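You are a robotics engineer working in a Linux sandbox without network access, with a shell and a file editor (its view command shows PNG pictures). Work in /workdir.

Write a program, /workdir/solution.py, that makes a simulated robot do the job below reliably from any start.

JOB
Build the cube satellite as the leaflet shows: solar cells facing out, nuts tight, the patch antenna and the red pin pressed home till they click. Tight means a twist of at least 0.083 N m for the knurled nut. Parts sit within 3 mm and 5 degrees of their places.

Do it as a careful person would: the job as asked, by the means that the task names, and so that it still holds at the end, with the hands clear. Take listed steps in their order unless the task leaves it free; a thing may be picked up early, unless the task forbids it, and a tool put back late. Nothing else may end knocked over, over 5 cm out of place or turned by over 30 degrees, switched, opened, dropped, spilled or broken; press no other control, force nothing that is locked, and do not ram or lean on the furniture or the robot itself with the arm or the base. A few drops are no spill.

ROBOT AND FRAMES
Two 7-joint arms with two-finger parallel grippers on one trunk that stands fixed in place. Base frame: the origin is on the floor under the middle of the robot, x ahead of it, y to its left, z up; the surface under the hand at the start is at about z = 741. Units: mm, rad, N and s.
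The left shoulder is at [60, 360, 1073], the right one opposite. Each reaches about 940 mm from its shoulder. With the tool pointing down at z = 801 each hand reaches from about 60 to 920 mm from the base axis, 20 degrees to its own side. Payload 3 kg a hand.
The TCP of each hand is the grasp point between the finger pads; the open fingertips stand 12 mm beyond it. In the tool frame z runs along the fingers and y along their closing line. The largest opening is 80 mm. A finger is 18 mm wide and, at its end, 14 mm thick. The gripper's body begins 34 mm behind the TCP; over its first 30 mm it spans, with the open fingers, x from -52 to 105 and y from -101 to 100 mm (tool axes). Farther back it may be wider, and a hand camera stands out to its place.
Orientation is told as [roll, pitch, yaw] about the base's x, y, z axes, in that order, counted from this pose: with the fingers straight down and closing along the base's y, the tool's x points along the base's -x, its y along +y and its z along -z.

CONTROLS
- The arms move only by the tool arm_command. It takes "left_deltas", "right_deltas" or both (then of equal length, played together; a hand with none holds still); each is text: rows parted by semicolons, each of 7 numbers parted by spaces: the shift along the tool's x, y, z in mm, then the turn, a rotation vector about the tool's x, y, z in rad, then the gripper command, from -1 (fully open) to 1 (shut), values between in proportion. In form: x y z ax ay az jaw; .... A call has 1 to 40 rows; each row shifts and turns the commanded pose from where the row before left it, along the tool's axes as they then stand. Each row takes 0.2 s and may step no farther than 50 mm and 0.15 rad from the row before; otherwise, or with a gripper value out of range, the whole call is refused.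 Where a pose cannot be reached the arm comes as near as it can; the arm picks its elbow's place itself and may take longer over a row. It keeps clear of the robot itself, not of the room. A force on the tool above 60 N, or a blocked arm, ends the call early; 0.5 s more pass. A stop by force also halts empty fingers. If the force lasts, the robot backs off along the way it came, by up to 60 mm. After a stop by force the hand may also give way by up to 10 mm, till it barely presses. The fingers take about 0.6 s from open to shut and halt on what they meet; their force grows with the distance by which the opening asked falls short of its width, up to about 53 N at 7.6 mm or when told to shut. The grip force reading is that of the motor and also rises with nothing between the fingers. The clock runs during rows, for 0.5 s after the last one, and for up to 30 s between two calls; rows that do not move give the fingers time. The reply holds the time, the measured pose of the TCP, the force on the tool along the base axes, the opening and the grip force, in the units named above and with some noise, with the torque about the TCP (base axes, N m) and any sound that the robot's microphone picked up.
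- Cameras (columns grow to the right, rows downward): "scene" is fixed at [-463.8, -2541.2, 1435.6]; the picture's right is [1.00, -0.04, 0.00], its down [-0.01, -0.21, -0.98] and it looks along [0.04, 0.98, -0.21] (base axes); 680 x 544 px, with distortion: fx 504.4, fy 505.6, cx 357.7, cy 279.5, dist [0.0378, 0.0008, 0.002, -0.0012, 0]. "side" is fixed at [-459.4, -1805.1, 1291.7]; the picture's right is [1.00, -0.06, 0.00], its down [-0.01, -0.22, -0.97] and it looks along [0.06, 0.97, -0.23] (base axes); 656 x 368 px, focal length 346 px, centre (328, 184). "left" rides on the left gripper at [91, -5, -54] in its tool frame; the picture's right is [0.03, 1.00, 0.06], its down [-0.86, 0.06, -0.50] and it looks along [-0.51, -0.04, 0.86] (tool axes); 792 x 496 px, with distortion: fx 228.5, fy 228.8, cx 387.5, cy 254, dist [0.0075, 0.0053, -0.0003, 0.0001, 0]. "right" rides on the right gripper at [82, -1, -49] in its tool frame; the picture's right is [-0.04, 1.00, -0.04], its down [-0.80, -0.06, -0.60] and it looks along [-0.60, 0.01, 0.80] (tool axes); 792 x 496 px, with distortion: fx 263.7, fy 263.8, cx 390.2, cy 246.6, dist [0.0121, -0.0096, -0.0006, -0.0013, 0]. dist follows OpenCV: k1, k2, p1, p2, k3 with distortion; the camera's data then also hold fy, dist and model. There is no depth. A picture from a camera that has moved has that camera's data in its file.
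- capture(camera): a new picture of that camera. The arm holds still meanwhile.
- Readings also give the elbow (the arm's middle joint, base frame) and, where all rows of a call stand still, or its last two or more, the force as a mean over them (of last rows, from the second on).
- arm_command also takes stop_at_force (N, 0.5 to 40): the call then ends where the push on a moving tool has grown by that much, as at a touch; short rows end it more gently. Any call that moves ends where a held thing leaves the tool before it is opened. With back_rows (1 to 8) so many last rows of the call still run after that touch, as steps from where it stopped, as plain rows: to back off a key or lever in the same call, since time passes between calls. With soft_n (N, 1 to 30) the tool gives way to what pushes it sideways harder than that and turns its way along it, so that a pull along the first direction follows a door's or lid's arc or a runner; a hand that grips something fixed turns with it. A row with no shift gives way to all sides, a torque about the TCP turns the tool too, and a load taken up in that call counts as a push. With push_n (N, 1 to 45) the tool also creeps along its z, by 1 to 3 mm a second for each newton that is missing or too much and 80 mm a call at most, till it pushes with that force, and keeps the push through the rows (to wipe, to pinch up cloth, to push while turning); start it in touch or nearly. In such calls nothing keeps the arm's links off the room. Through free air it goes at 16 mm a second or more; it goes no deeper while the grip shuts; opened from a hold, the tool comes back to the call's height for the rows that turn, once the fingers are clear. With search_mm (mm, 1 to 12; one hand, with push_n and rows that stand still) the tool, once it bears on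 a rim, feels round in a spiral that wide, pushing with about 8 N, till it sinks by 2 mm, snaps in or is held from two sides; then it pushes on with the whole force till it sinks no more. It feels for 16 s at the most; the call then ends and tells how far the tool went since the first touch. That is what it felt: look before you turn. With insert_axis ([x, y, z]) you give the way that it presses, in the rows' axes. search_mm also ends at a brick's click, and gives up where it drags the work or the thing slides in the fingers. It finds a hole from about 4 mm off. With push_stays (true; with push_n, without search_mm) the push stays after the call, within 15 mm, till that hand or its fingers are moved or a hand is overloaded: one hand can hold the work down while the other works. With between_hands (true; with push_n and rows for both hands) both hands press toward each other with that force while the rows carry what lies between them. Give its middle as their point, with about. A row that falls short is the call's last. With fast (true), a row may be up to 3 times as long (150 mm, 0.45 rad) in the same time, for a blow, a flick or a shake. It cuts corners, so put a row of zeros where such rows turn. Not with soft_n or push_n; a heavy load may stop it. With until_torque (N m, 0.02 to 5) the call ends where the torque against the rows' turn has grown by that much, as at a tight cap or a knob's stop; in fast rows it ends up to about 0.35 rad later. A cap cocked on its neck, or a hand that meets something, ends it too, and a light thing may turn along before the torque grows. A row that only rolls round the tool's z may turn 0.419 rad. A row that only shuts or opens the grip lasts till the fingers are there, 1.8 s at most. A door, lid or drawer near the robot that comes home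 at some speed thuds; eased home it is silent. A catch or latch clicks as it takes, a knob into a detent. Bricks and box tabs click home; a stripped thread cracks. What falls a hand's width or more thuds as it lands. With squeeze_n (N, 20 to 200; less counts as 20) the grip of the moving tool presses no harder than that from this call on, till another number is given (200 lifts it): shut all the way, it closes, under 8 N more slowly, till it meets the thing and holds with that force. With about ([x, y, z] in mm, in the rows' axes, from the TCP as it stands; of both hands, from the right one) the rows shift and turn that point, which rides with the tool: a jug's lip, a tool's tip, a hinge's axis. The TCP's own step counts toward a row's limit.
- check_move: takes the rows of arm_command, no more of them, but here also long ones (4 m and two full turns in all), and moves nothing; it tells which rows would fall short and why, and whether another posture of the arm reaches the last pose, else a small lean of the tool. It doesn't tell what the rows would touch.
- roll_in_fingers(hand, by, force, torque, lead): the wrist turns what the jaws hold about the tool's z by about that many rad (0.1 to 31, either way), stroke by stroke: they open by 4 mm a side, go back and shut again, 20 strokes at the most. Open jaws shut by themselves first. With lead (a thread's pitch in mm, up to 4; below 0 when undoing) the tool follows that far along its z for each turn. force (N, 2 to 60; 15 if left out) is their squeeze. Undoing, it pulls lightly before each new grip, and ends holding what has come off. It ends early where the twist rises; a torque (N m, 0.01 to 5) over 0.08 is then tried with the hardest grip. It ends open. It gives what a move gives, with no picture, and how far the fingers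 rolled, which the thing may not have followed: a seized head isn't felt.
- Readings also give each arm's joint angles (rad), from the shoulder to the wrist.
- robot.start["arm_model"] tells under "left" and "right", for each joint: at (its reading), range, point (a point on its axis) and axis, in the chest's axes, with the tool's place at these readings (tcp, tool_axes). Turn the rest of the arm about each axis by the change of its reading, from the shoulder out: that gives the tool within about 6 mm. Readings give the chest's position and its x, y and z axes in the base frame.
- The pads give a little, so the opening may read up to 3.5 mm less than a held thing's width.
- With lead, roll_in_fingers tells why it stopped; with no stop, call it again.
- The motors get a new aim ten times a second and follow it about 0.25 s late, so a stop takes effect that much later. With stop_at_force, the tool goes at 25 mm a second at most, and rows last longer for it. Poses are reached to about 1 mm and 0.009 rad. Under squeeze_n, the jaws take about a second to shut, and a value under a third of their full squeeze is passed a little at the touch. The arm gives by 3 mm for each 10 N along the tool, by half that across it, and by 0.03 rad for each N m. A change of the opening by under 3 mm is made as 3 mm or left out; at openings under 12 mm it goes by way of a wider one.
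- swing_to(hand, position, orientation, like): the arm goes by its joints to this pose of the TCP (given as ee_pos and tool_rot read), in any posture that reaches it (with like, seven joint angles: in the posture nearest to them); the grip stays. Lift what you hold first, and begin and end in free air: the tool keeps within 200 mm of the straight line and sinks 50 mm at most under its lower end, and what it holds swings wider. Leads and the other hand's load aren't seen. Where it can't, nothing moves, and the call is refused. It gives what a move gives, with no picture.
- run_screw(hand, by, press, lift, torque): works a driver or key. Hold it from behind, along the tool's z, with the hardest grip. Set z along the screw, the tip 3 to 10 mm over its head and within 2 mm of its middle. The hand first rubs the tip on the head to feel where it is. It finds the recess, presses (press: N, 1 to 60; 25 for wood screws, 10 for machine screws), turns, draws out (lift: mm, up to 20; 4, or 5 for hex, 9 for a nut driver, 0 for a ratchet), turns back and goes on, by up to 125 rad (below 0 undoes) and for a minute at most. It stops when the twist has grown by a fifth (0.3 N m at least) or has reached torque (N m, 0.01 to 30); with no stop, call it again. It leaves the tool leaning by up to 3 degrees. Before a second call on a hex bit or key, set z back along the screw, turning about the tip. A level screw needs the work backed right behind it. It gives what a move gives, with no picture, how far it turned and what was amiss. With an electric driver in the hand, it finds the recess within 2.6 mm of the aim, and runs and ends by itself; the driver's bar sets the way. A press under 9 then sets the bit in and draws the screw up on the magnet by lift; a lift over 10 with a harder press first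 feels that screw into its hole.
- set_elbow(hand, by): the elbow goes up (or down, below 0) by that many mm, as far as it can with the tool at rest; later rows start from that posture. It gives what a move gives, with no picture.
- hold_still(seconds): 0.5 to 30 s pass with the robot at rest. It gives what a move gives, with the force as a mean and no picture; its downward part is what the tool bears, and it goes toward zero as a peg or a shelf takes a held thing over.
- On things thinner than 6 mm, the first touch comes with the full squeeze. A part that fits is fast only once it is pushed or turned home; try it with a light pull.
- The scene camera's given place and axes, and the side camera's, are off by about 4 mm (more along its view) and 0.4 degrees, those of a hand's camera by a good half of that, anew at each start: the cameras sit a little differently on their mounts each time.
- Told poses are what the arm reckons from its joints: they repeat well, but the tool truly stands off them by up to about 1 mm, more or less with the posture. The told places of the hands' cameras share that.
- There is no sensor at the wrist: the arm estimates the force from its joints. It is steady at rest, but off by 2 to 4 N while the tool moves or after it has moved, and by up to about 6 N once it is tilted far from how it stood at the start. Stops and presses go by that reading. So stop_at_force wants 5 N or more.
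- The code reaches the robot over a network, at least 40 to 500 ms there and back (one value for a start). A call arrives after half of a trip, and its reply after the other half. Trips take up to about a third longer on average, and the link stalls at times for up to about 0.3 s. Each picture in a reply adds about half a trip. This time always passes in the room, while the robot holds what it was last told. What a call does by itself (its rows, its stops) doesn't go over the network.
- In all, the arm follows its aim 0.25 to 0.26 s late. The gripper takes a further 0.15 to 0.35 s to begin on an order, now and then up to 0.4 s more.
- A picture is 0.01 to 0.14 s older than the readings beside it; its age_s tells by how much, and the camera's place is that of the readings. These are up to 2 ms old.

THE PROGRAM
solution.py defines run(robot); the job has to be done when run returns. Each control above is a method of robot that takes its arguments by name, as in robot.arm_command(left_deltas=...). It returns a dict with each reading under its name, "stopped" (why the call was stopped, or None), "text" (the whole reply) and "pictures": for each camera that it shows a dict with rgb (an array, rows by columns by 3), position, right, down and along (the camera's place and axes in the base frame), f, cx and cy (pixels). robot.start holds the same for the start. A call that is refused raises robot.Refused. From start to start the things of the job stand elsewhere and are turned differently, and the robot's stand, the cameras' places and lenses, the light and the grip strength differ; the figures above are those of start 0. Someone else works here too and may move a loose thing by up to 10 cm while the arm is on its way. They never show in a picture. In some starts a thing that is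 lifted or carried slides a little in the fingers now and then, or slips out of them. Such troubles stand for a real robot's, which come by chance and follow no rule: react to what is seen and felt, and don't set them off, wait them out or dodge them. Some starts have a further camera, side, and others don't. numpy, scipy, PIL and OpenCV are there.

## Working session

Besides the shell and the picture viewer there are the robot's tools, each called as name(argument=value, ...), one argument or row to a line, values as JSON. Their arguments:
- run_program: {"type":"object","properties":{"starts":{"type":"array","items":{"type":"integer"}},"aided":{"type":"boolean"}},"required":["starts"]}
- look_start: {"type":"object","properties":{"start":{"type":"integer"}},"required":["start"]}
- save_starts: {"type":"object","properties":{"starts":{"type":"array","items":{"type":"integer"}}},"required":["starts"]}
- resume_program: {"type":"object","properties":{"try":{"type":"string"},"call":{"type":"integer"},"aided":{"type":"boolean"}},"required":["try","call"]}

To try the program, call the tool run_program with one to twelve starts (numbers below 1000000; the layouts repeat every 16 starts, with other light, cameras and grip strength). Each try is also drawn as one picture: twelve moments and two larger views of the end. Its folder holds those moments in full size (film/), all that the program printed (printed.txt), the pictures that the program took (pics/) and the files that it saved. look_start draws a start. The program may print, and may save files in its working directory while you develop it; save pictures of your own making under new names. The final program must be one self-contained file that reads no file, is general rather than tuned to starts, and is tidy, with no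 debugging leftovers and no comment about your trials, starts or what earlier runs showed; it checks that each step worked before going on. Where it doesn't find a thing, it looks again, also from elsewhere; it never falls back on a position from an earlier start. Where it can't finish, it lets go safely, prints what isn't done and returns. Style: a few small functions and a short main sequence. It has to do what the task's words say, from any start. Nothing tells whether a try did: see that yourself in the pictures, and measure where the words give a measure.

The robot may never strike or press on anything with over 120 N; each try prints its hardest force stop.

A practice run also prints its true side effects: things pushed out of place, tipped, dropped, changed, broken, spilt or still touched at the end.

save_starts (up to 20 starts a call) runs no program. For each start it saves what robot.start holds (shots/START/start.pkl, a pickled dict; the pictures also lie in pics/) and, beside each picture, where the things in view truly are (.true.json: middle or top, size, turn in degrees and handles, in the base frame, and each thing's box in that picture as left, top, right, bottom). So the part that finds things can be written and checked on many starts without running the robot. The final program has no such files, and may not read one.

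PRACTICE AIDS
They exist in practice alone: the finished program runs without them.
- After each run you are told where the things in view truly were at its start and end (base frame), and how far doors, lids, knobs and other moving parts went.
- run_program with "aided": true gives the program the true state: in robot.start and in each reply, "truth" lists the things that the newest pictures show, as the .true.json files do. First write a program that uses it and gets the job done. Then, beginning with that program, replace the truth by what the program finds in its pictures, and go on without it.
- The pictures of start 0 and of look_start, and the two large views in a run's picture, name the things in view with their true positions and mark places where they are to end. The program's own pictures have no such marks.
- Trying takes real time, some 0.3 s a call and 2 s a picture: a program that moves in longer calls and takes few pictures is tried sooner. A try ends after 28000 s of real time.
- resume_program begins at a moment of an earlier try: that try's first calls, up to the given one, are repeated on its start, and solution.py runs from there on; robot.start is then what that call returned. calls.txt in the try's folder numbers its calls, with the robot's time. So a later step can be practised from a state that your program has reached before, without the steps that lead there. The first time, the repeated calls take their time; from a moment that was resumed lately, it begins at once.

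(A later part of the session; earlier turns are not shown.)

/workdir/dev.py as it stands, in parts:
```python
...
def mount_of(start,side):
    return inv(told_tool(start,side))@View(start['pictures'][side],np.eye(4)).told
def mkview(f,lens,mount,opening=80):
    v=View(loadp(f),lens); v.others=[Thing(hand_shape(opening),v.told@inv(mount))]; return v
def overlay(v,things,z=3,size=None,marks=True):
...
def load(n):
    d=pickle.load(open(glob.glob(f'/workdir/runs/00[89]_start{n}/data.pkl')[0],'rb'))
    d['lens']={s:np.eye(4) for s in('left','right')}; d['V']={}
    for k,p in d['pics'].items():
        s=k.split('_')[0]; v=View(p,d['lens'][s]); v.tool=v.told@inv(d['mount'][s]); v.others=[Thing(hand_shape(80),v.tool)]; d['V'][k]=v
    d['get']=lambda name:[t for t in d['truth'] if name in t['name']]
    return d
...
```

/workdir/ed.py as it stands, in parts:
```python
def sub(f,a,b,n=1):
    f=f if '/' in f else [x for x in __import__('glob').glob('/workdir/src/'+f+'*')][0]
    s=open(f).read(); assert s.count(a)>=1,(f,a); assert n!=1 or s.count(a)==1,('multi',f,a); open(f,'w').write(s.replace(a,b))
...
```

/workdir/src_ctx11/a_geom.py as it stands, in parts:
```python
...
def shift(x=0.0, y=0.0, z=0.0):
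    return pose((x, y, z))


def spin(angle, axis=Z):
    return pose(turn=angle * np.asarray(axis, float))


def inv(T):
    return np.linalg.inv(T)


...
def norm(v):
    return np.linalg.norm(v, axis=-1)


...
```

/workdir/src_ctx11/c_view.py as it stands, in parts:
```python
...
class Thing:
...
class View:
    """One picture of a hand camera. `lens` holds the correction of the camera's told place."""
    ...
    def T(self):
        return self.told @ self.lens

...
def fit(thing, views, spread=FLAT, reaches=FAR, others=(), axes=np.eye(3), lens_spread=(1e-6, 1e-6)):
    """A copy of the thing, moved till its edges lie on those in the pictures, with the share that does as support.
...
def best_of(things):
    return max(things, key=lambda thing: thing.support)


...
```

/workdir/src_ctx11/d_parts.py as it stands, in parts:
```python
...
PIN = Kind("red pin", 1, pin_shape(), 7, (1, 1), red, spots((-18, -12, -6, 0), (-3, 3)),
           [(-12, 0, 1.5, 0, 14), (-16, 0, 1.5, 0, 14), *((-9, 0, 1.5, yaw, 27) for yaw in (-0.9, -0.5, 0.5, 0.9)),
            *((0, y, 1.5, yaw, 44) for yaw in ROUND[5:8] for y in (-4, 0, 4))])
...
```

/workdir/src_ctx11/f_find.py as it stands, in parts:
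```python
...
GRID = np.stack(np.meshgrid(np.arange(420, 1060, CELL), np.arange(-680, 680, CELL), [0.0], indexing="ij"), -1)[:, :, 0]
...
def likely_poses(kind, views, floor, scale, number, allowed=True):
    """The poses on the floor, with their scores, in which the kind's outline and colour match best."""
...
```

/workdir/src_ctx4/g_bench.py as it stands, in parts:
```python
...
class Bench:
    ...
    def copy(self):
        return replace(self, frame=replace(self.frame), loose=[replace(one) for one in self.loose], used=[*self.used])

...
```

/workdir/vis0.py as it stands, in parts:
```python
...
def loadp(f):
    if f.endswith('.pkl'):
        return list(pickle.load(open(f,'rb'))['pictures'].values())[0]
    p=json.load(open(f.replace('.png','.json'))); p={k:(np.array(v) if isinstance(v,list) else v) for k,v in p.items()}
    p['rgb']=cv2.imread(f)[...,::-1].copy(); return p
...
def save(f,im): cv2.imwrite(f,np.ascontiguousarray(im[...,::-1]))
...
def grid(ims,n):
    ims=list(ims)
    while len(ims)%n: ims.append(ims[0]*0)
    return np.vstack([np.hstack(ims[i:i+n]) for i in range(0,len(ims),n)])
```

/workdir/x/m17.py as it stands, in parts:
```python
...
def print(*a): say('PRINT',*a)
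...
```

View /workdir/runs/041_start92/film.png

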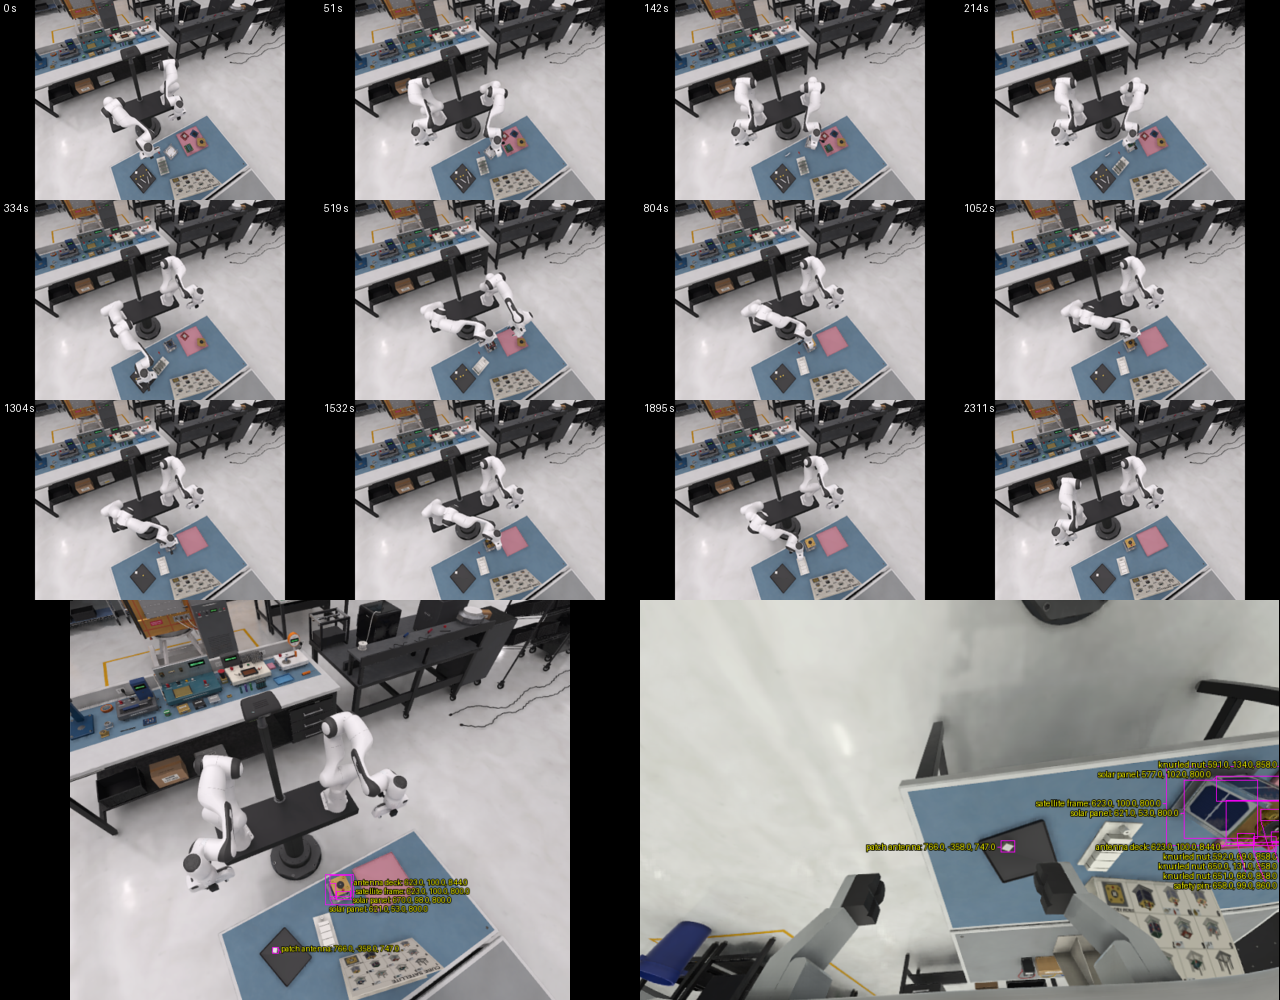

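```bash
cd /workdir; ls runs/041_start92/pics | grep png | tail -62 | tr '\n' ' '; cat ov.py | head -40; cat dev.py | head -60
```

```text
716_right.png 724_right.png 726_right.png 728_right.png 730_right.png 734_right.png 741_right.png 743_right.png 745_right.png 747_right.png 751_right.png 758_right.png 760_right.png 762_right.png 765_right.png 769_right.png 781_right.png 785_left.png 787_left.png 790_right.png 792_right.png 795_right.png 799_left.png 801_left.png 804_right.png 806_right.png 808_right.png 812_left.png 814_left.png 817_right.png 819_right.png 822_right.png 831_right.png 835_right.png 840_right.png 842_left.png 854_right.png 865_left.png 867_left.png 870_right.png 872_right.png 874_right.png 884_left.png 886_left.png 889_right.png 891_right.png 894_right.png 904_left.png 906_left.png 910_right.png 912_right.png 914_right.png 925_left.png 927_left.png 930_right.png 932_right.png 935_right.png 945_left.png 947_left.png 950_right.png 952_right.png 954_right.png from dev import *
# ov.py RUN size cols items ; item = fit index (overlay) | vN (whole view) | cN (fit, no marks)
L=runlog(sys.argv[1]); n=int(sys.argv[2]); ims=[]
for a in sys.argv[4:]:
    if a[0]=='v': im=L['view'](int(a[1:])).rgb[::-1,::-1]; h,w=im.shape[:2]; ims.append(cv2.resize(im[:,(w-h)//2:(w+h)//2],(n,n))); continue
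    f=L['fits'][int(a.lstrip('c'))]; v=L['view'](f['views'][-1]); v.others=v.others[:1]+[unpack(o) for o in f['others']]; ims.append(overlay(v,[unpack(f['thing'])],size=n,marks=a[0]!='c'))
save('v/t.png',grid(ims,int(sys.argv[3])))
import glob,pickle,json,sys,os
for _f in sorted(glob.glob('/workdir/src/*.py')): exec(compile(open(_f).read(),_f,'exec'))
np.set_printoptions(suppress=True,precision=3,linewidth=200)
from vis0 import loadp,save,grid
def told_tool(r,side):
    T=shift(*r[side+'_ee_pos']); T[:3,:3]=Rotation.from_euler('xyz',r[side+'_tool_rot']).as_matrix(); return T@DOWN
def mount_of(start,side):
    return inv(told_tool(start,side))@View(start['pictures'][side],np.eye(4)).told
def mkview(f,lens,mount,opening=80):
    v=View(loadp(f),lens); v.others=[Thing(hand_shape(opening),v.told@inv(mount))]; return v
def overlay(v,things,z=3,size=None,marks=True):
    uvs=[v.outline(t,[o for o in things if o is not t]) for t in things]
    al=np.vstack([u[1] for u in uvs])
    if len(al)==0: return np.zeros((size or 100,size or 100,3),np.uint8)
    c=(al.min(0)+al.max(0))/2; h=(al.max(0)-al.min(0)).max()/2+8
    if size: z=size/(2*h)
    n=int(round(2*h*z)); M=np.array([[-z,0,(c[0]+h)*z],[0,-z,(c[1]+h)*z]])
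    im=cv2.warpAffine(np.ascontiguousarray(v.rgb),M,(size or n,size or n),flags=cv2.INTER_CUBIC)
    for _,uv,nr in uvs:
        if not len(uv) or not marks: continue
        o,w=v.edges_near(uv,nr,1.5)
        for p,a,b in zip(uv@M[:,:2].T+M[:,2],o,w):
            cv2.circle(im,(int(p[0]*8),int(p[1]*8)),8,(0,255,0) if abs(a)<.8 and b>.4 else (255,0,0),-1,cv2.LINE_AA,3)
    return im
def ortho(v,T,xs,ys,z,res,gridmm=10):
    u,w=np.meshgrid(np.arange(xs[0],xs[1],1/res),np.arange(ys[1],ys[0],-1/res))
    uv=v.pixels(apply(T,np.stack([u,w,u*0+z],-1))).astype(np.float32)
    im=cv2.remap(np.ascontiguousarray(v.rgb),uv[...,0],uv[...,1],cv2.INTER_CUBIC)
    if gridmm:
        for x in np.arange(np.ceil(xs[0]/gridmm)*gridmm,xs[1],gridmm):
            for y in np.arange(np.ceil(ys[0]/gridmm)*gridmm,ys[1],gridmm):
                cv2.drawMarker(im,(int(round((x-xs[0])*res)),int(round((ys[1]-y)*res))),(255,0,0) if x or y else (255,255,0),0,4)
    return im
def load(n):
    d=pickle.load(open(glob.glob(f'/workdir/runs/00[89]_start{n}/data.pkl')[0],'rb'))
    d['lens']={s:np.eye(4) for s in('left','right')}; d['V']={}
    for k,p in d['pics'].items():
        s=k.split('_')[0]; v=View(p,d['lens'][s]); v.tool=v.told@inv(d['mount'][s]); v.others=[Thing(hand_shape(80),v.tool)]; d['V'][k]=v
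    d['get']=lambda name:[t for t in d['truth'] if name in t['name']]
    return d
STARTS=[17,18,19,20,21,22,23,24,25,27,28,29,30,31]
def tpose(t): return shift(*t['centre'][:2],t['foot_top_z'][0])@spin(np.radians(t['yaw']))
KINDS={k.name:k for k in(FRAME,PANEL,*LOOSE_KINDS)}|dict(enumerate(FALLEN))
def pack(t): return dict(kind=FALLEN.index(t.kind) if t.kind in FALLEN else t.kind.name if t.kind else None,T=t.T.copy(),scale=t.scale,support=t.support,shape=None if t.kind and t.shape is t.kind.shape else(t.shape.edges,t.shape.boxes))
def unpack(d):
    k=KINDS.get(d['kind']); s=Shape()
    if d['shape'] is None: s=k.shape
    else: s.edges,s.boxes=d['shape']
    return Thing(s,d['T'].copy(),d['scale'],k,d['support'])
def fake_arms():
    out=[]
    for side,sg in(('left',1),('right',-1)):
        a=Arm.__new__(Arm); a.side,a.sign,a.shoulder=side,sg,np.array([60,360.*sg,1073]); out.append(a)
    return out
def cached_bench(n):
    s=pickle.load(open('/workdir/benches.pkl','rb'))[n]; B=Bench(); B.bare,B.mat=s['bare'],s['mat']; B.frame=unpack(s['frame']); B.table=B.frame.T[2,3]; B.frame.shape=frame_shape(); B.loose=[unpack(t) for t in s['loose']]; B.map_trays(); B.rack.shape=rack_shape(0); B.rack_home=B.rack.T; return B
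def runlog(prefix):
    L=pickle.load(open(glob.glob(f'/workdir/runs/{prefix}*/log.pkl')[0],'rb')); cache={}
    def view(i):
        if i not in cache:
```

```bash
cd /workdir; cat > pv.py <<'E'
import sys,cv2,numpy as np,glob
d=glob.glob(f'/workdir/runs/{sys.argv[1]}*')[0]; cols=int(sys.argv[2]); ims=[]
for a in sys.argv[3:]:
    im=cv2.imread(glob.glob(f'{d}/pics/{int(a):03d}_[lr]*.png')[0])[::-1,::-1].copy(); cv2.putText(im,a,(8,24),0,.8,(0,0,255),2); ims.append(im)
while len(ims)%cols: ims.append(0*ims[0])
cv2.imwrite('/workdir/v/t.png',np.vstack([np.hstack(ims[i:i+cols]) for i in range(0,len(ims),cols)]))
E
python3 pv.py 041_start92 2 781 790 795 854
```

```text
(no output)
```

View /workdir/v/t.png

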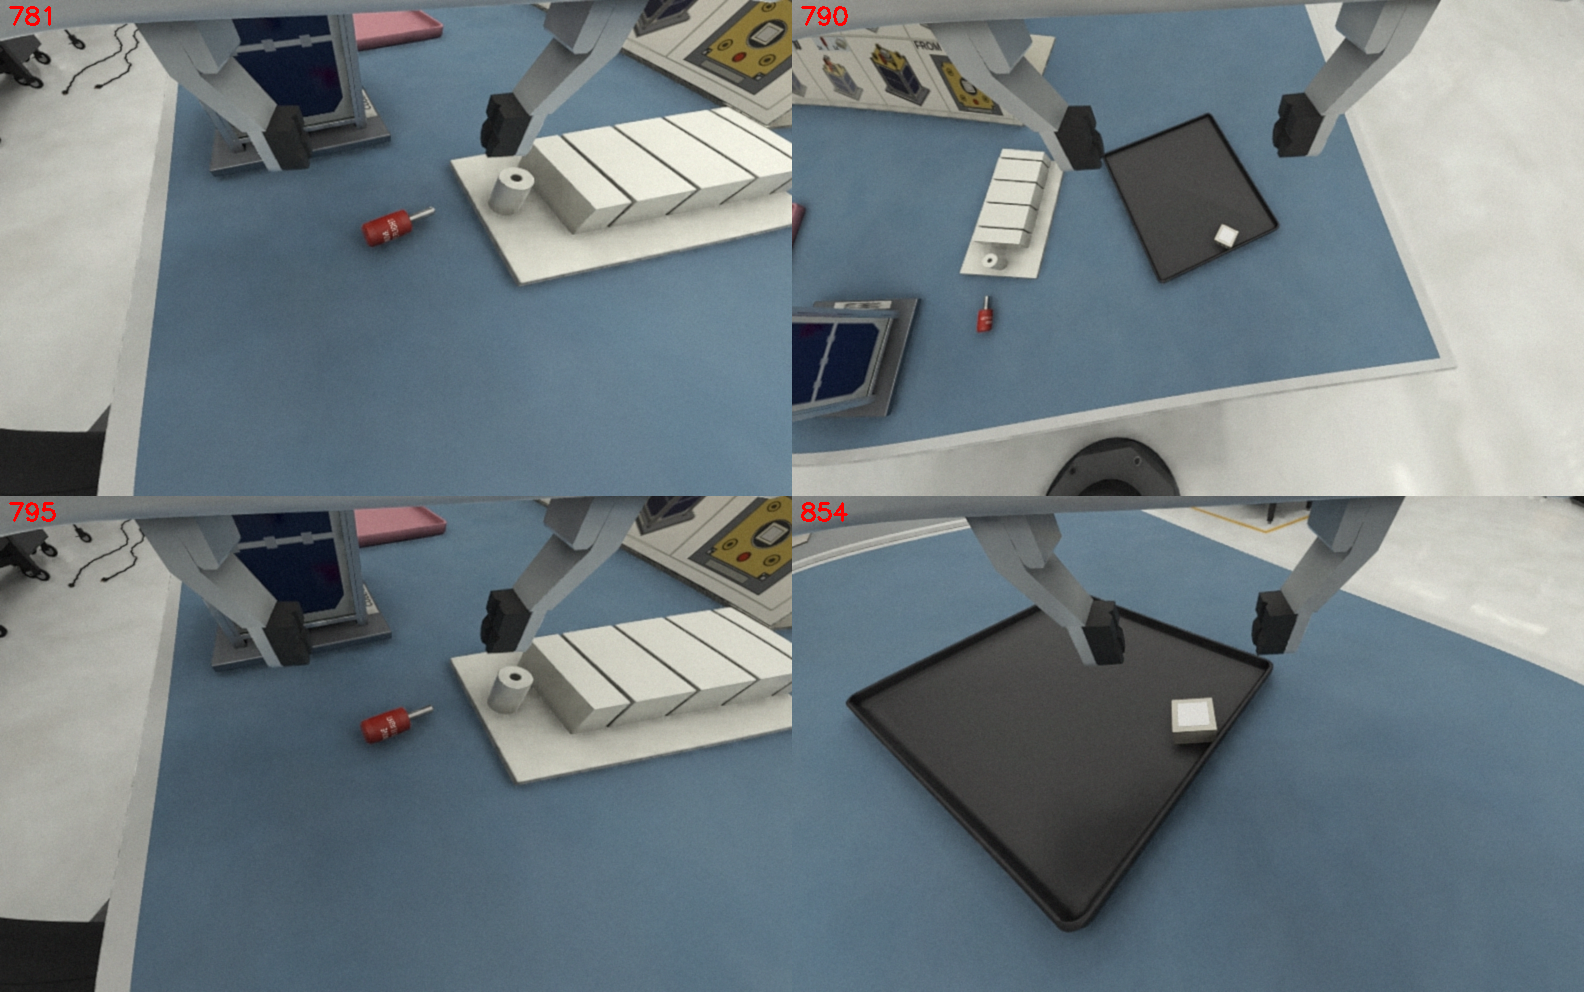

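```bash
cd /workdir; export OMP_NUM_THREADS=1; ls runs/041_start92; cat vis0.py | head -20; python3 - <<'E'
from dev import *
d='runs/041_start92/pics/'
print(sorted(os.listdir(d))[:12])
p0=loadp(d+'000_right.png'); print({k:v for k,v in p0.items() if k!='rgb'})
for n in (854,874,894,914,935,954):
    v=View(loadp(d+f'{n}_right.png'),np.eye(4)); print(n,v.told[:3,3],v.told[:3,2],v.told[:3,0])
E
python3 pv.py 041_start92 2 874 894 914 954
```

```text
calls.txt
film
film.png
pics
printed.txt
solution.py
import pickle,numpy as np,cv2,json
def loadp(f):
    if f.endswith('.pkl'):
        return list(pickle.load(open(f,'rb'))['pictures'].values())[0]
    p=json.load(open(f.replace('.png','.json'))); p={k:(np.array(v) if isinstance(v,list) else v) for k,v in p.items()}
    p['rgb']=cv2.imread(f)[...,::-1].copy(); return p
def K(p): return np.array([[p['f'],0,p['cx']],[0,p.get('fy',p['f']),p['cy']],[0,0,1]])
def ray(p,u,v):
    x,y=cv2.undistortPoints(np.array([[[u,v]]],float),K(p),np.array(p['dist'],float))[0,0]
    d=p['along']+p['right']*x+p['down']*y; return p['position'],d/np.linalg.norm(d)
def proj(p,X):
    X=np.asarray(X,float); sh=X.shape[:-1]
    c=(X.reshape(-1,3)-p['position'])@np.array([p['right'],p['down'],p['along']]).T
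    x=c[:,0]/c[:,2];y=c[:,1]/c[:,2];k1,k2,p1,p2,k3=p['dist'];r2=x*x+y*y
    g=1+k1*r2+k2*r2*r2
    xd=x*g+2*p1*x*y+p2*(r2+2*x*x);yd=y*g+p1*(r2+2*y*y)+2*p2*x*y
    return np.stack([xd*p['f']+p['cx'],yd*p['fy']+p['cy']],-1).reshape(sh+(2,))
def tri(rays):
    A=np.zeros((3,3));b=np.zeros(3)
    for o,d in rays:
['000_left.json', '000_left.png', '000_right.json', '000_right.png', '000_scene.json', '000_scene.png', '000_side.json', '000_side.png', '004_left.json', '004_left.png', '006_left.json', '006_left.png']
{'position': array([ 583.5, -147.2, 1046.1]), 'right': array([0.065, 0.998, 0.019]), 'down': array([ 0.82 , -0.064,  0.569]), 'along': array([ 0.569, -0.021, -0.822]), 'f': 242.6, 'cx': 395.0, 'cy': 246.9, 'fy': 243.2, 'dist': array([ 0.05 , -0.015, -0.001, -0.001,  0.   ]), 'model': 'radial', 'age_s': 0.035}
854 [ 657.1 -307.4  861.7] [ 0.478 -0.306 -0.824] [0.561 0.828 0.018]
874 [ 665.7 -318.2  862.5] [ 0.457 -0.339 -0.822] [0.616 0.787 0.018]
894 [ 817.1 -427.5  862.8] [-0.449  0.352 -0.821] [-0.636 -0.771  0.018]
914 [ 816.4 -426.6  859.9] [-0.445  0.362 -0.819] [-0.649 -0.761  0.016]
935 [ 672.9 -311.4  863. ] [ 0.453 -0.345 -0.822] [0.632 0.774 0.023]
954 [ 815.8 -426.2  862.4] [-0.444  0.357 -0.822] [-0.648 -0.762  0.019]
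```

View /workdir/v/t.png

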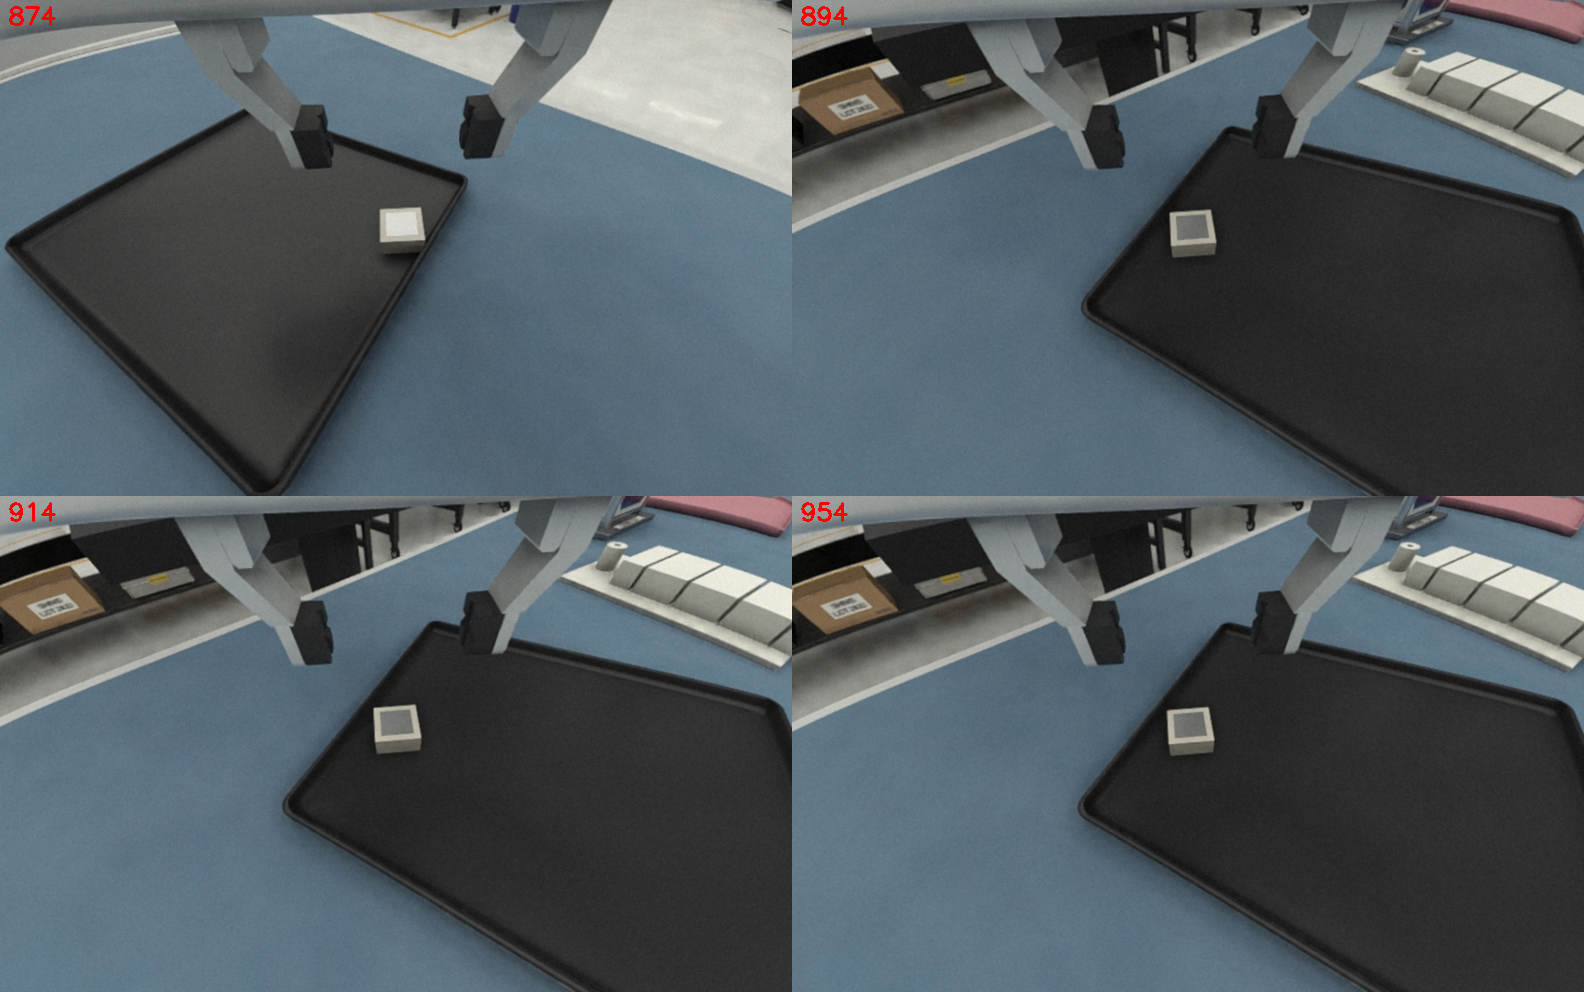

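save_starts(
  starts=[92],
)

```text
shots/92: start.pkl, pics/000_scene.true.json, pics/000_right.true.json, pics/000_left.true.json, pics/000_side.true.json
```

```bash
cd /workdir; export OMP_NUM_THREADS=1; sed -n 60,100p dev.py; python3 - <<'E'
from dev import *
st=pickle.load(open('shots/92/start.pkl','rb'))
m=mount_of(st,'right'); print(m)
d='runs/041_start92/pics/'
for n in (854,874,894,914,935,954):
    v=mkview(d+f'{n}_right.png',np.eye(4),m); T=v.told@inv(m); print(n,T[:3,3],T[:3,2], 'tips at grip',T[2,3]-45-12)
for f in glob.glob('shots/92/pics/*right*.true.json'):
    for t in json.load(open(f)):
        if any(k in str(t) for k in('patch','pin','frame','tray')): print(t)
E
```

```text
        if i not in cache:
            d=L['views'][i]; p=dict(d['pic']); p['rgb']=cv2.imdecode(p['rgb'],1)[...,::-1]; v=View(p,d['lens']); v.tool=d['tool']; v.others=[Thing(hand_shape(d['width']),v.tool)]; v.id=i; v.truth=d['truth']; v.side=d['side']; v.call=d['call']; cache[i]=v
        return cache[i]
    L['view']=view; return L
def crop(v,point,r,size=380):
    c=v.pixels(np.array([point],float))[0]; h=r*v.focal[0]/norm(v.T[:3,3]-point); z=size/2/h
    return cv2.warpAffine(np.ascontiguousarray(v.rgb),np.array([[-z,0,(c[0]+h)*z],[0,-z,(c[1]+h)*z]]),(size,size),flags=cv2.INTER_CUBIC)
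def fk(side,q,n=0):
    m=pickle.load(open(f'/workdir/shots/{n}/start.pkl','rb'))['arm_model'][side]; T=shift(z=1073); out=[]
    for a,a0,p,ax in zip(q,m['at'],m['point'],m['axis']):
        out.append((apply(T,p),T[:3,:3]@ax)); T=T@shift(*p)@spin(a-a0,unit(np.array(ax)))@shift(*-np.array(p))
    return out,apply(T,m['tcp'])
def state(run,label):
    import zlib
    for call,z in pickle.load(open(glob.glob(f'/workdir/runs/{run}*/states.pkl')[0],'rb')).items():
        s=pickle.loads(zlib.decompress(z))
        if s['label']==label:
            B=Bench(); B.frame=unpack(s['frame']); B.__dict__.update(s['rest']); B.loose=[unpack(t) for t in s['loose']]; B.used=[unpack(t) for t in s['used']]; return B
def why(B,A,st,p,n=10):
    goals=[B.place_of(seat) for seat in st.seats if all(norm((seat-q.T)[:3,3])>1 for q in B.used)]
    print(p.kind.name,p.T[:3,3].round(),round(np.degrees(yaw_of(p.T))),shoulder_distances(A,p.T[None]).T.round(),'frame',B.frame.T[:2,3].round(),shoulder_distances(A,np.array(goals[:1])).T.round())
    for g in grips(B,A,p,goals)[:n]:
        print('  ',g.arm.side,round(g.width),g.tool[:3,2].round(2),round(g.cost,1),min((round(float(B.room_under(g.skin(p.T),[t] if t else [])),1),t.kind.name[:4] if t else '') for t in B.things()+[None]),round(float(B.room_under(g.skin(g.goal),B.things(p))),1))
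def mark(v,pt,r,pts,size=380):
    im=crop(v,pt,r,size); c=v.pixels(np.array([pt],float))[0]; h=r*v.focal[0]/norm(v.T[:3,3]-pt); z=size/2/h
    for p in v.pixels(pts): cv2.circle(im,(int((c[0]+h-p[0])*z),int((c[1]+h-p[1])*z)),1,(0,255,0),-1)
    return im
[[ -0.065  -0.82   -0.569  93.2  ]
 [  0.998  -0.064  -0.021   4.9  ]
 [ -0.019  -0.569   0.822 -53.6  ]
 [  0.      0.      0.      1.   ]]
854 [ 734.864 -358.766  807.871] [-0.002  0.001 -1.   ] tips at grip 750.8708581020555
874 [ 739.867 -374.819  808.864] [-0.001 -0.    -1.   ] tips at grip 751.8639879684085
894 [ 744.365 -368.897  809.335] [-0.001  0.002 -1.   ] tips at grip 752.3349661378237
914 [ 744.502 -366.6    806.854] [-0.003  0.006 -1.   ] tips at grip 749.8542777145217
935 [ 746.067 -369.385  809.451] [ 0.003  0.003 -1.   ] tips at grip 752.4505835056989
954 [ 743.911 -366.61   808.882] [-0.001  0.    -1.   ] tips at grip 751.8823773898364
```

```bash
cd /workdir; export OMP_NUM_THREADS=1; grep -h "follow red pin" runs/03[5-9]*/log.txt runs/040*/log.txt | sed 's/.*sup //' | cut -c1-4 | sort | tr '\n' ' '; echo; grep -B3 "PRINT.*red pin is not where" runs/03[6-9]*/log.txt runs/040*/log.txt | grep "follow red pin" | tr -s ' ' | cut -c1-170
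python3 - <<'E'
from dev import *
st=pickle.load(open('shots/92/start.pkl','rb'))
m=mount_of(st,'right'); d='runs/041_start92/pics/'; ims=[]
for n in (765,769,781,795,808,822):
    v=mkview(d+f'{n}_right.png',np.eye(4),m,44); T=v.told@inv(m); print(n,T[:3,3],T[:3,2])
    if n<780: continue
    P=likely_poses(PIN,[v],738,0.96,2,norm(GRID[...,:2]-T[:2,3])<60)
    b=best_of(fit(Thing(PIN.shape,shift(z=z)@T0,0.96,PIN),[v],(5,5,.6,1e-4,1e-4,.3,1e-5)) for _,T0 in P for z in (-1,0,1))
    c=best_of(fit(replace(b,T=b.T@spin(a,Y)),[v],(5,5,.6,.1,.1,.3,.05)) for a in(-.1,0,.1))
    print('  ',b.T[:3,3],b.support,c.support,c.scale,c.T[:3,0]); ims+=[overlay(v,[b],size=380),overlay(v,[c],size=380)]
save('v/t.png',grid(ims,4))
E
```

```text
0.00 0.01 0.01 0.01 0.01 0.01 0.01 0.01 0.07 0.09 0.12 0.12 0.12 0.13 0.14 0.15 0.15 0.15 0.16 0.17 0.17 0.17 0.19 0.20 0.21 0.22 0.22 0.23 0.24 0.24 0.24 0.24 0.24 0.25 0.30 0.31 0.31 0.32 0.32 0.32 0.33 0.33 0.33 0.34 0.35 0.37 0.37 0.37 0.37 0.38 0.38 0.38 0.39 0.39 0.40 0.40 0.44 0.44 0.46 0.46 0.46 0.48 0.48 0.49 0.49 0.49 0.49 0.51 0.51 0.51 0.51 0.52 0.52 0.52 0.52 0.52 0.53 0.53 0.53 0.53 0.53 0.53 0.53 0.54 0.54 0.54 0.54 0.54 0.54 0.54 0.55 0.55 0.55 0.55 0.55 0.55 0.55 0.56 0.56 0.56 0.56 0.56 0.56 0.56 0.56 0.56 0.56 0.56 0.57 0.57 0.57 0.57 0.57 0.57 0.57 0.58 0.58 0.58 0.58 0.58 0.58 0.58 0.58 0.58 0.59 0.59 0.59 0.59 0.59 0.60 0.60 0.60 0.60 0.60 0.60 0.60 0.60 0.60 0.60 0.60 0.61 0.61 0.61 0.61 0.61 0.61 0.61 0.61 0.61 0.61 0.61 0.61 0.61 0.61 0.61 0.61 0.62 0.62 0.62 0.62 0.62 0.62 0.62 0.62 0.62 0.62 0.62 0.62 0.63 0.63 0.63 0.63 0.63 0.63 0.63 0.63 0.63 0.63 0.63 0.63 0.64 0.64 0.64 0.64 0.64 0.64 0.65 0.65 0.65 0.65 0.65 0.65 0.65 0.65 0.65 0.65 0.66 0.66 0.66 0.66 0.66 0.66 0.66 0.66 0.66 0.66 0.66 0.66 0.66 0.66 0.67 0.67 0.67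 0.67 0.67 0.67 0.67 0.67 0.68 0.68 0.68 0.68 0.68 0.68 0.68 0.68 0.68 0.68 0.68 0.68 0.68 0.68 0.69 0.69 0.69 0.69 0.69 0.69 0.69 0.69 0.69 0.69 0.69 0.70 0.70 0.70 0.70 0.70 0.70 0.70 0.71 0.71 0.71 0.71 0.71 0.71 0.71 0.71 0.71 0.72 0.72 0.72 0.73 0.73 0.73 0.74 0.75 0.75 0.75 0.76 0.76 0.76 0.77 0.78 
runs/038_start61/log.txt- fit 450 follow red pin [72] sup 0.01 at [ 616.24 -124.06 732.35] 43.4 moved [-0.15 -0.23 0. ] [ 0. -0. 0.28]
runs/038_start61/log.txt- fit 451 follow red pin [72] sup 0.01 at [ 613.84 -124.12 732.35] 40.8 moved [-1.95 1.37 0. ] [-0. -0. -2.26]
runs/038_start67/log.txt- fit 398 follow red pin [66] sup 0.00 at [630. -38.57 747.87] 142.5 moved [ 0.03 -0.21 0. ] [ 0. 0. -0.13]
runs/038_start67/log.txt- fit 399 follow red pin [66] sup 0.01 at [630.73 -37.94 747.87] 143.6 moved [-0.16 -1.15 0. ] [ 0. -0. 1.03]
runs/039_start72/log.txt- fit 404 follow red pin [69] sup 0.07 at [620.16 -80.37 739.83] 110.0 moved [-0.4 -0.03 -0. ] [ 0. -0. 0.99]
runs/039_start72/log.txt- fit 405 follow red pin [69] sup 0.09 at [609.03 -75.01 739.85] 96.7 moved [8.29 8.75 0.02] [ -0. 0. -12.28]
runs/039_start75/log.txt- fit 456 follow red pin [68] sup 0.01 at [842.73 145.99 748.48] -3.6 moved [-0.15 -0.19 -0. ] [ 0. -0. -1.3]
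runs/039_start75/log.txt- fit 457 follow red pin [68] sup 0.01 at [843.73 152.18 748.5 ] -10.3 moved [0.6 6.03 0.02] [-0. 0. -8.04]
runs/039_start77/log.txt- fit 25 follow red pin [30] sup 0.12 at [820.32 69.87 732.59] -137.2 moved [-0.14 0.31 0. ] [-0. 0. -0.86]
runs/039_start77/log.txt- fit 26 follow red pin [30] sup 0.17 at [815.67 68.16 732.6 ] -135.5 moved [ 4.4 -1.66 0.01] [ 0. -0. 0.79]
runs/040_start68/log.txt- fit 578 follow red pin [164] sup 0.01 at [648.98 -80.06 731.48] -174.1 moved [0.02 0.03 0. ] [ 0. -0. -0.58]
runs/040_start68/log.txt- fit 579 follow red pin [164] sup 0.01 at [648.67 -81.52 731.48] -174.0 moved [0.49 1.45 0.01] [ 0. 0. -0.51]
runs/040_start83/log.txt- fit 636 follow red pin [118] sup 0.12 at [620.33 -30.39 746.86] 53.6 moved [-0.12 -0.5 0. ] [ 0. -0. 0.05]
runs/040_start83/log.txt- fit 637 follow red pin [118] sup 0.12 at [625.18 -27.2 746.95] 53.8 moved [ 5.33 -2.5 0.09] [0. 0. 0.26]
runs/040_start89/log.txt- fit 6 follow red pin [17] sup 0.19 at [820.07 69.74 735.08] -57.8 moved [ 0.26 -0.09 0.01] [-0. -0. -1.05]
runs/040_start89/log.txt- fit 7 follow red pin [17] sup 0.17 at [820.96 69.72 735.1 ] -57.2 moved [0.76 0.65 0.02] [-0. 0. -0.4]
765 [650.345 133.105 873.221] [-0.002  0.005 -1.   ]
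769 [650.326 133.032 912.198] [-0.001  0.005 -1.   ]
781 [658.515 -50.043 797.63 ] [-0.002  0.001 -1.   ]
   [658.199 -53.531 739.023] 0.47630415421804323 0.6414121018887378 0.9744145606220148 [ 0.993  0.105 -0.062]
795 [659.372 -50.074 798.612] [-0.002 -0.    -1.   ]
   [659.723 -51.832 737.063] 0.49218777422136906 0.624054803278576 0.9890966596166578 [ 0.993  0.101 -0.065]
808 [660.369 -50.305 798.502] [ 0.004 -0.002 -1.   ]
   [658.646 -53.582 739.004] 0.41668172840129686 0.6107480797131045 0.9761074732360041 [ 0.993  0.103 -0.061]
822 [658.024 -50.546 797.607] [ 0.002  0.003 -1.   ]
   [659.268 -53.483 738.972] 0.5445909525124019 0.6181101007323687 0.9729520698503572 [ 0.992  0.107 -0.062]
```

View /workdir/v/t.png

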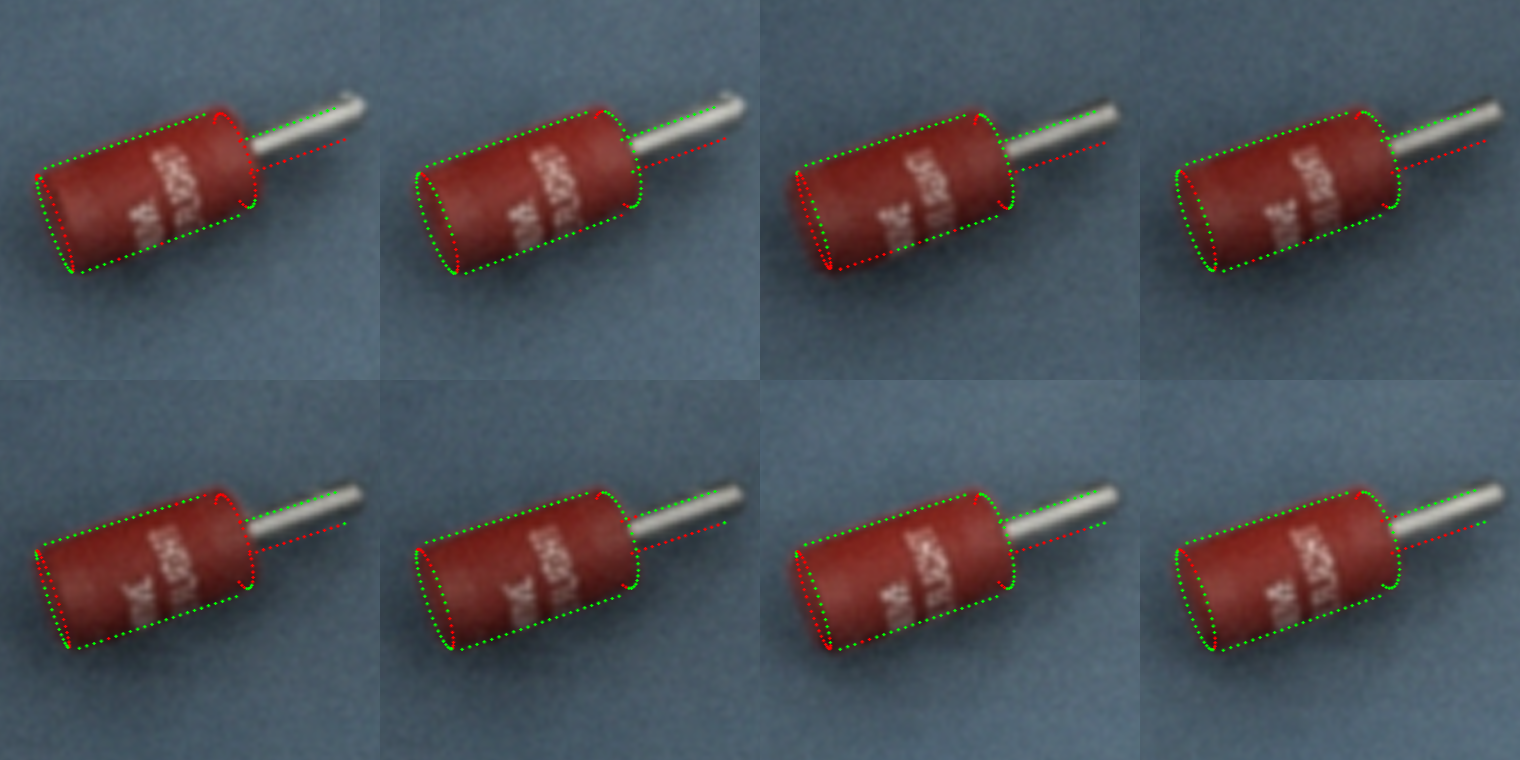

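```bash
cd /workdir; export OMP_NUM_THREADS=1; cat ed.py; cat x/m17.py; python3 - <<'E'
import glob,re,collections
D=collections.defaultdict(list)
for f in sorted(glob.glob('runs/03[6-9]*/log.txt')+glob.glob('runs/040*/log.txt')):
    best={}
    for l in open(f):
        m=re.search(r'fit (\d+) follow (.*?) \[(\d+)\] +sup ([\d.]+)',re.sub(' +',' ',l))
        if m: k=(m[2],m[3]); best[k]=max(best.get(k,0),float(m[4]))
    for (k,v),s in best.items(): D[k].append(s)
for k,v in D.items(): print(k,len(v),sorted(s for s in v if .2<s<.47))
E
```

```text
def sub(f,a,b,n=1):
    f=f if '/' in f else [x for x in __import__('glob').glob('/workdir/src/'+f+'*')][0]
    s=open(f).read(); assert s.count(a)>=1,(f,a); assert n!=1 or s.count(a)==1,('multi',f,a); open(f,'w').write(s.replace(a,b))
def cut(f,a,b,new=''):
    f=f if '/' in f else [x for x in __import__('glob').glob('/workdir/src/'+f+'*')][0]
    s=open(f).read(); i=s.index(a); j=s.index(b,i+1) if b else len(s); open(f,'w').write(s[:i]+new+s[j:])
CAMS=[[497.7, 277.4], [484.1, 135.8], [500.7, 264.9]]
_screw=Builder.screw_on; REAL=[False]
Builder.screw_on=lambda b,n: _screw(b,n) if REAL[0] else None
_print=print
def print(*a): say('PRINT',*a)
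def upset(b):
    B=b.bench
    def lay(parts):
        for h,part in product((6,11,16,22),parts):
            try: g=carry_to(B,b.arms,part,free_poses(B,b.arms,part)[:120]@pose(h*Z,1.1*Y))
            except Trouble: continue
            try: b.relocate(g)
            except Trouble as t: say('upset',t)
            return
        say('upset impossible')
    def look(): b.look_around(10); say('kinds',[(t.kind.name[:3],t.kind in FALLEN and 'F%d'%FALLEN.index(t.kind),int(100*t.support)) for t in B.loose])
    lay(B.all_of(NUT)); lay([t for t in B.all_of(NUT) if t.T[2,2]>.9]); lay(B.all_of(SPACER)); look()
    lay([t for t in B.loose if t.kind is LYING_NUT]); look()
    keep(b,'upset')
def main(b):
    B=b.bench; cam=b.robot.start['pictures']['left']['position']; REAL[0]=any(abs(cam[0]-x)+abs(cam[1]-y)<.5 for x,y in CAMS)
    try:
        if not STATE:
            b.survey(); say('table',B.table,'size',B.scale*130,[a.lens[:3,3] for a in b.arms],[(t.kind.name[:4],int(100*t.support)) for t in B.loose]); keep(b,'survey')
        if not B.used: b.persist(b.arrange); keep(b,'arranged')
        if not REAL[0] and int(cam[0]*10)%4==0: print('UPSET'); upset(b)
        for i,step in list(enumerate(STEPS))[len(B.used):]:
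            b.mount(step); truth(step.kind.name[-3:],'frame'); keep(b,'step%d'%i)
            if i==17 and not REAL[0] and rack_is_away(B) and not grip_to(B,b.arms,B.rack,B.rack_home): print('rack left'); continue
            with suppress(Failure): b.persist(b.put_rack_back)
        print('done'); _print('done')
    except (Trouble,Failure) as e: print('STOPPED',e); _print('STOPPED',e)
    b.finish()
frame 1014 [0.21, 0.26, 0.27, 0.29, 0.31, 0.34, 0.37, 0.37, 0.39, 0.39, 0.39, 0.39, 0.4, 0.4, 0.4, 0.4, 0.41, 0.41, 0.42, 0.42, 0.43, 0.43, 0.44, 0.44, 0.44, 0.45, 0.46, 0.46, 0.46, 0.46]
rack 322 [0.4]
knurled nut 215 [0.22, 0.22, 0.22, 0.23, 0.24, 0.24, 0.24, 0.25, 0.27, 0.29, 0.29, 0.29, 0.29, 0.3, 0.3, 0.32, 0.33, 0.34, 0.34, 0.34, 0.35, 0.36, 0.36, 0.37, 0.37, 0.38, 0.39, 0.39, 0.39, 0.41, 0.41, 0.41, 0.44, 0.46, 0.46]
spacer bar 204 [0.27, 0.29, 0.3, 0.32, 0.33, 0.34, 0.35, 0.35, 0.41]
battery board 44 [0.38, 0.38]
computer board 41 []
radio board 42 []
antenna deck 42 []
red pin 124 [0.44, 0.46]
patch antenna 35 []
```

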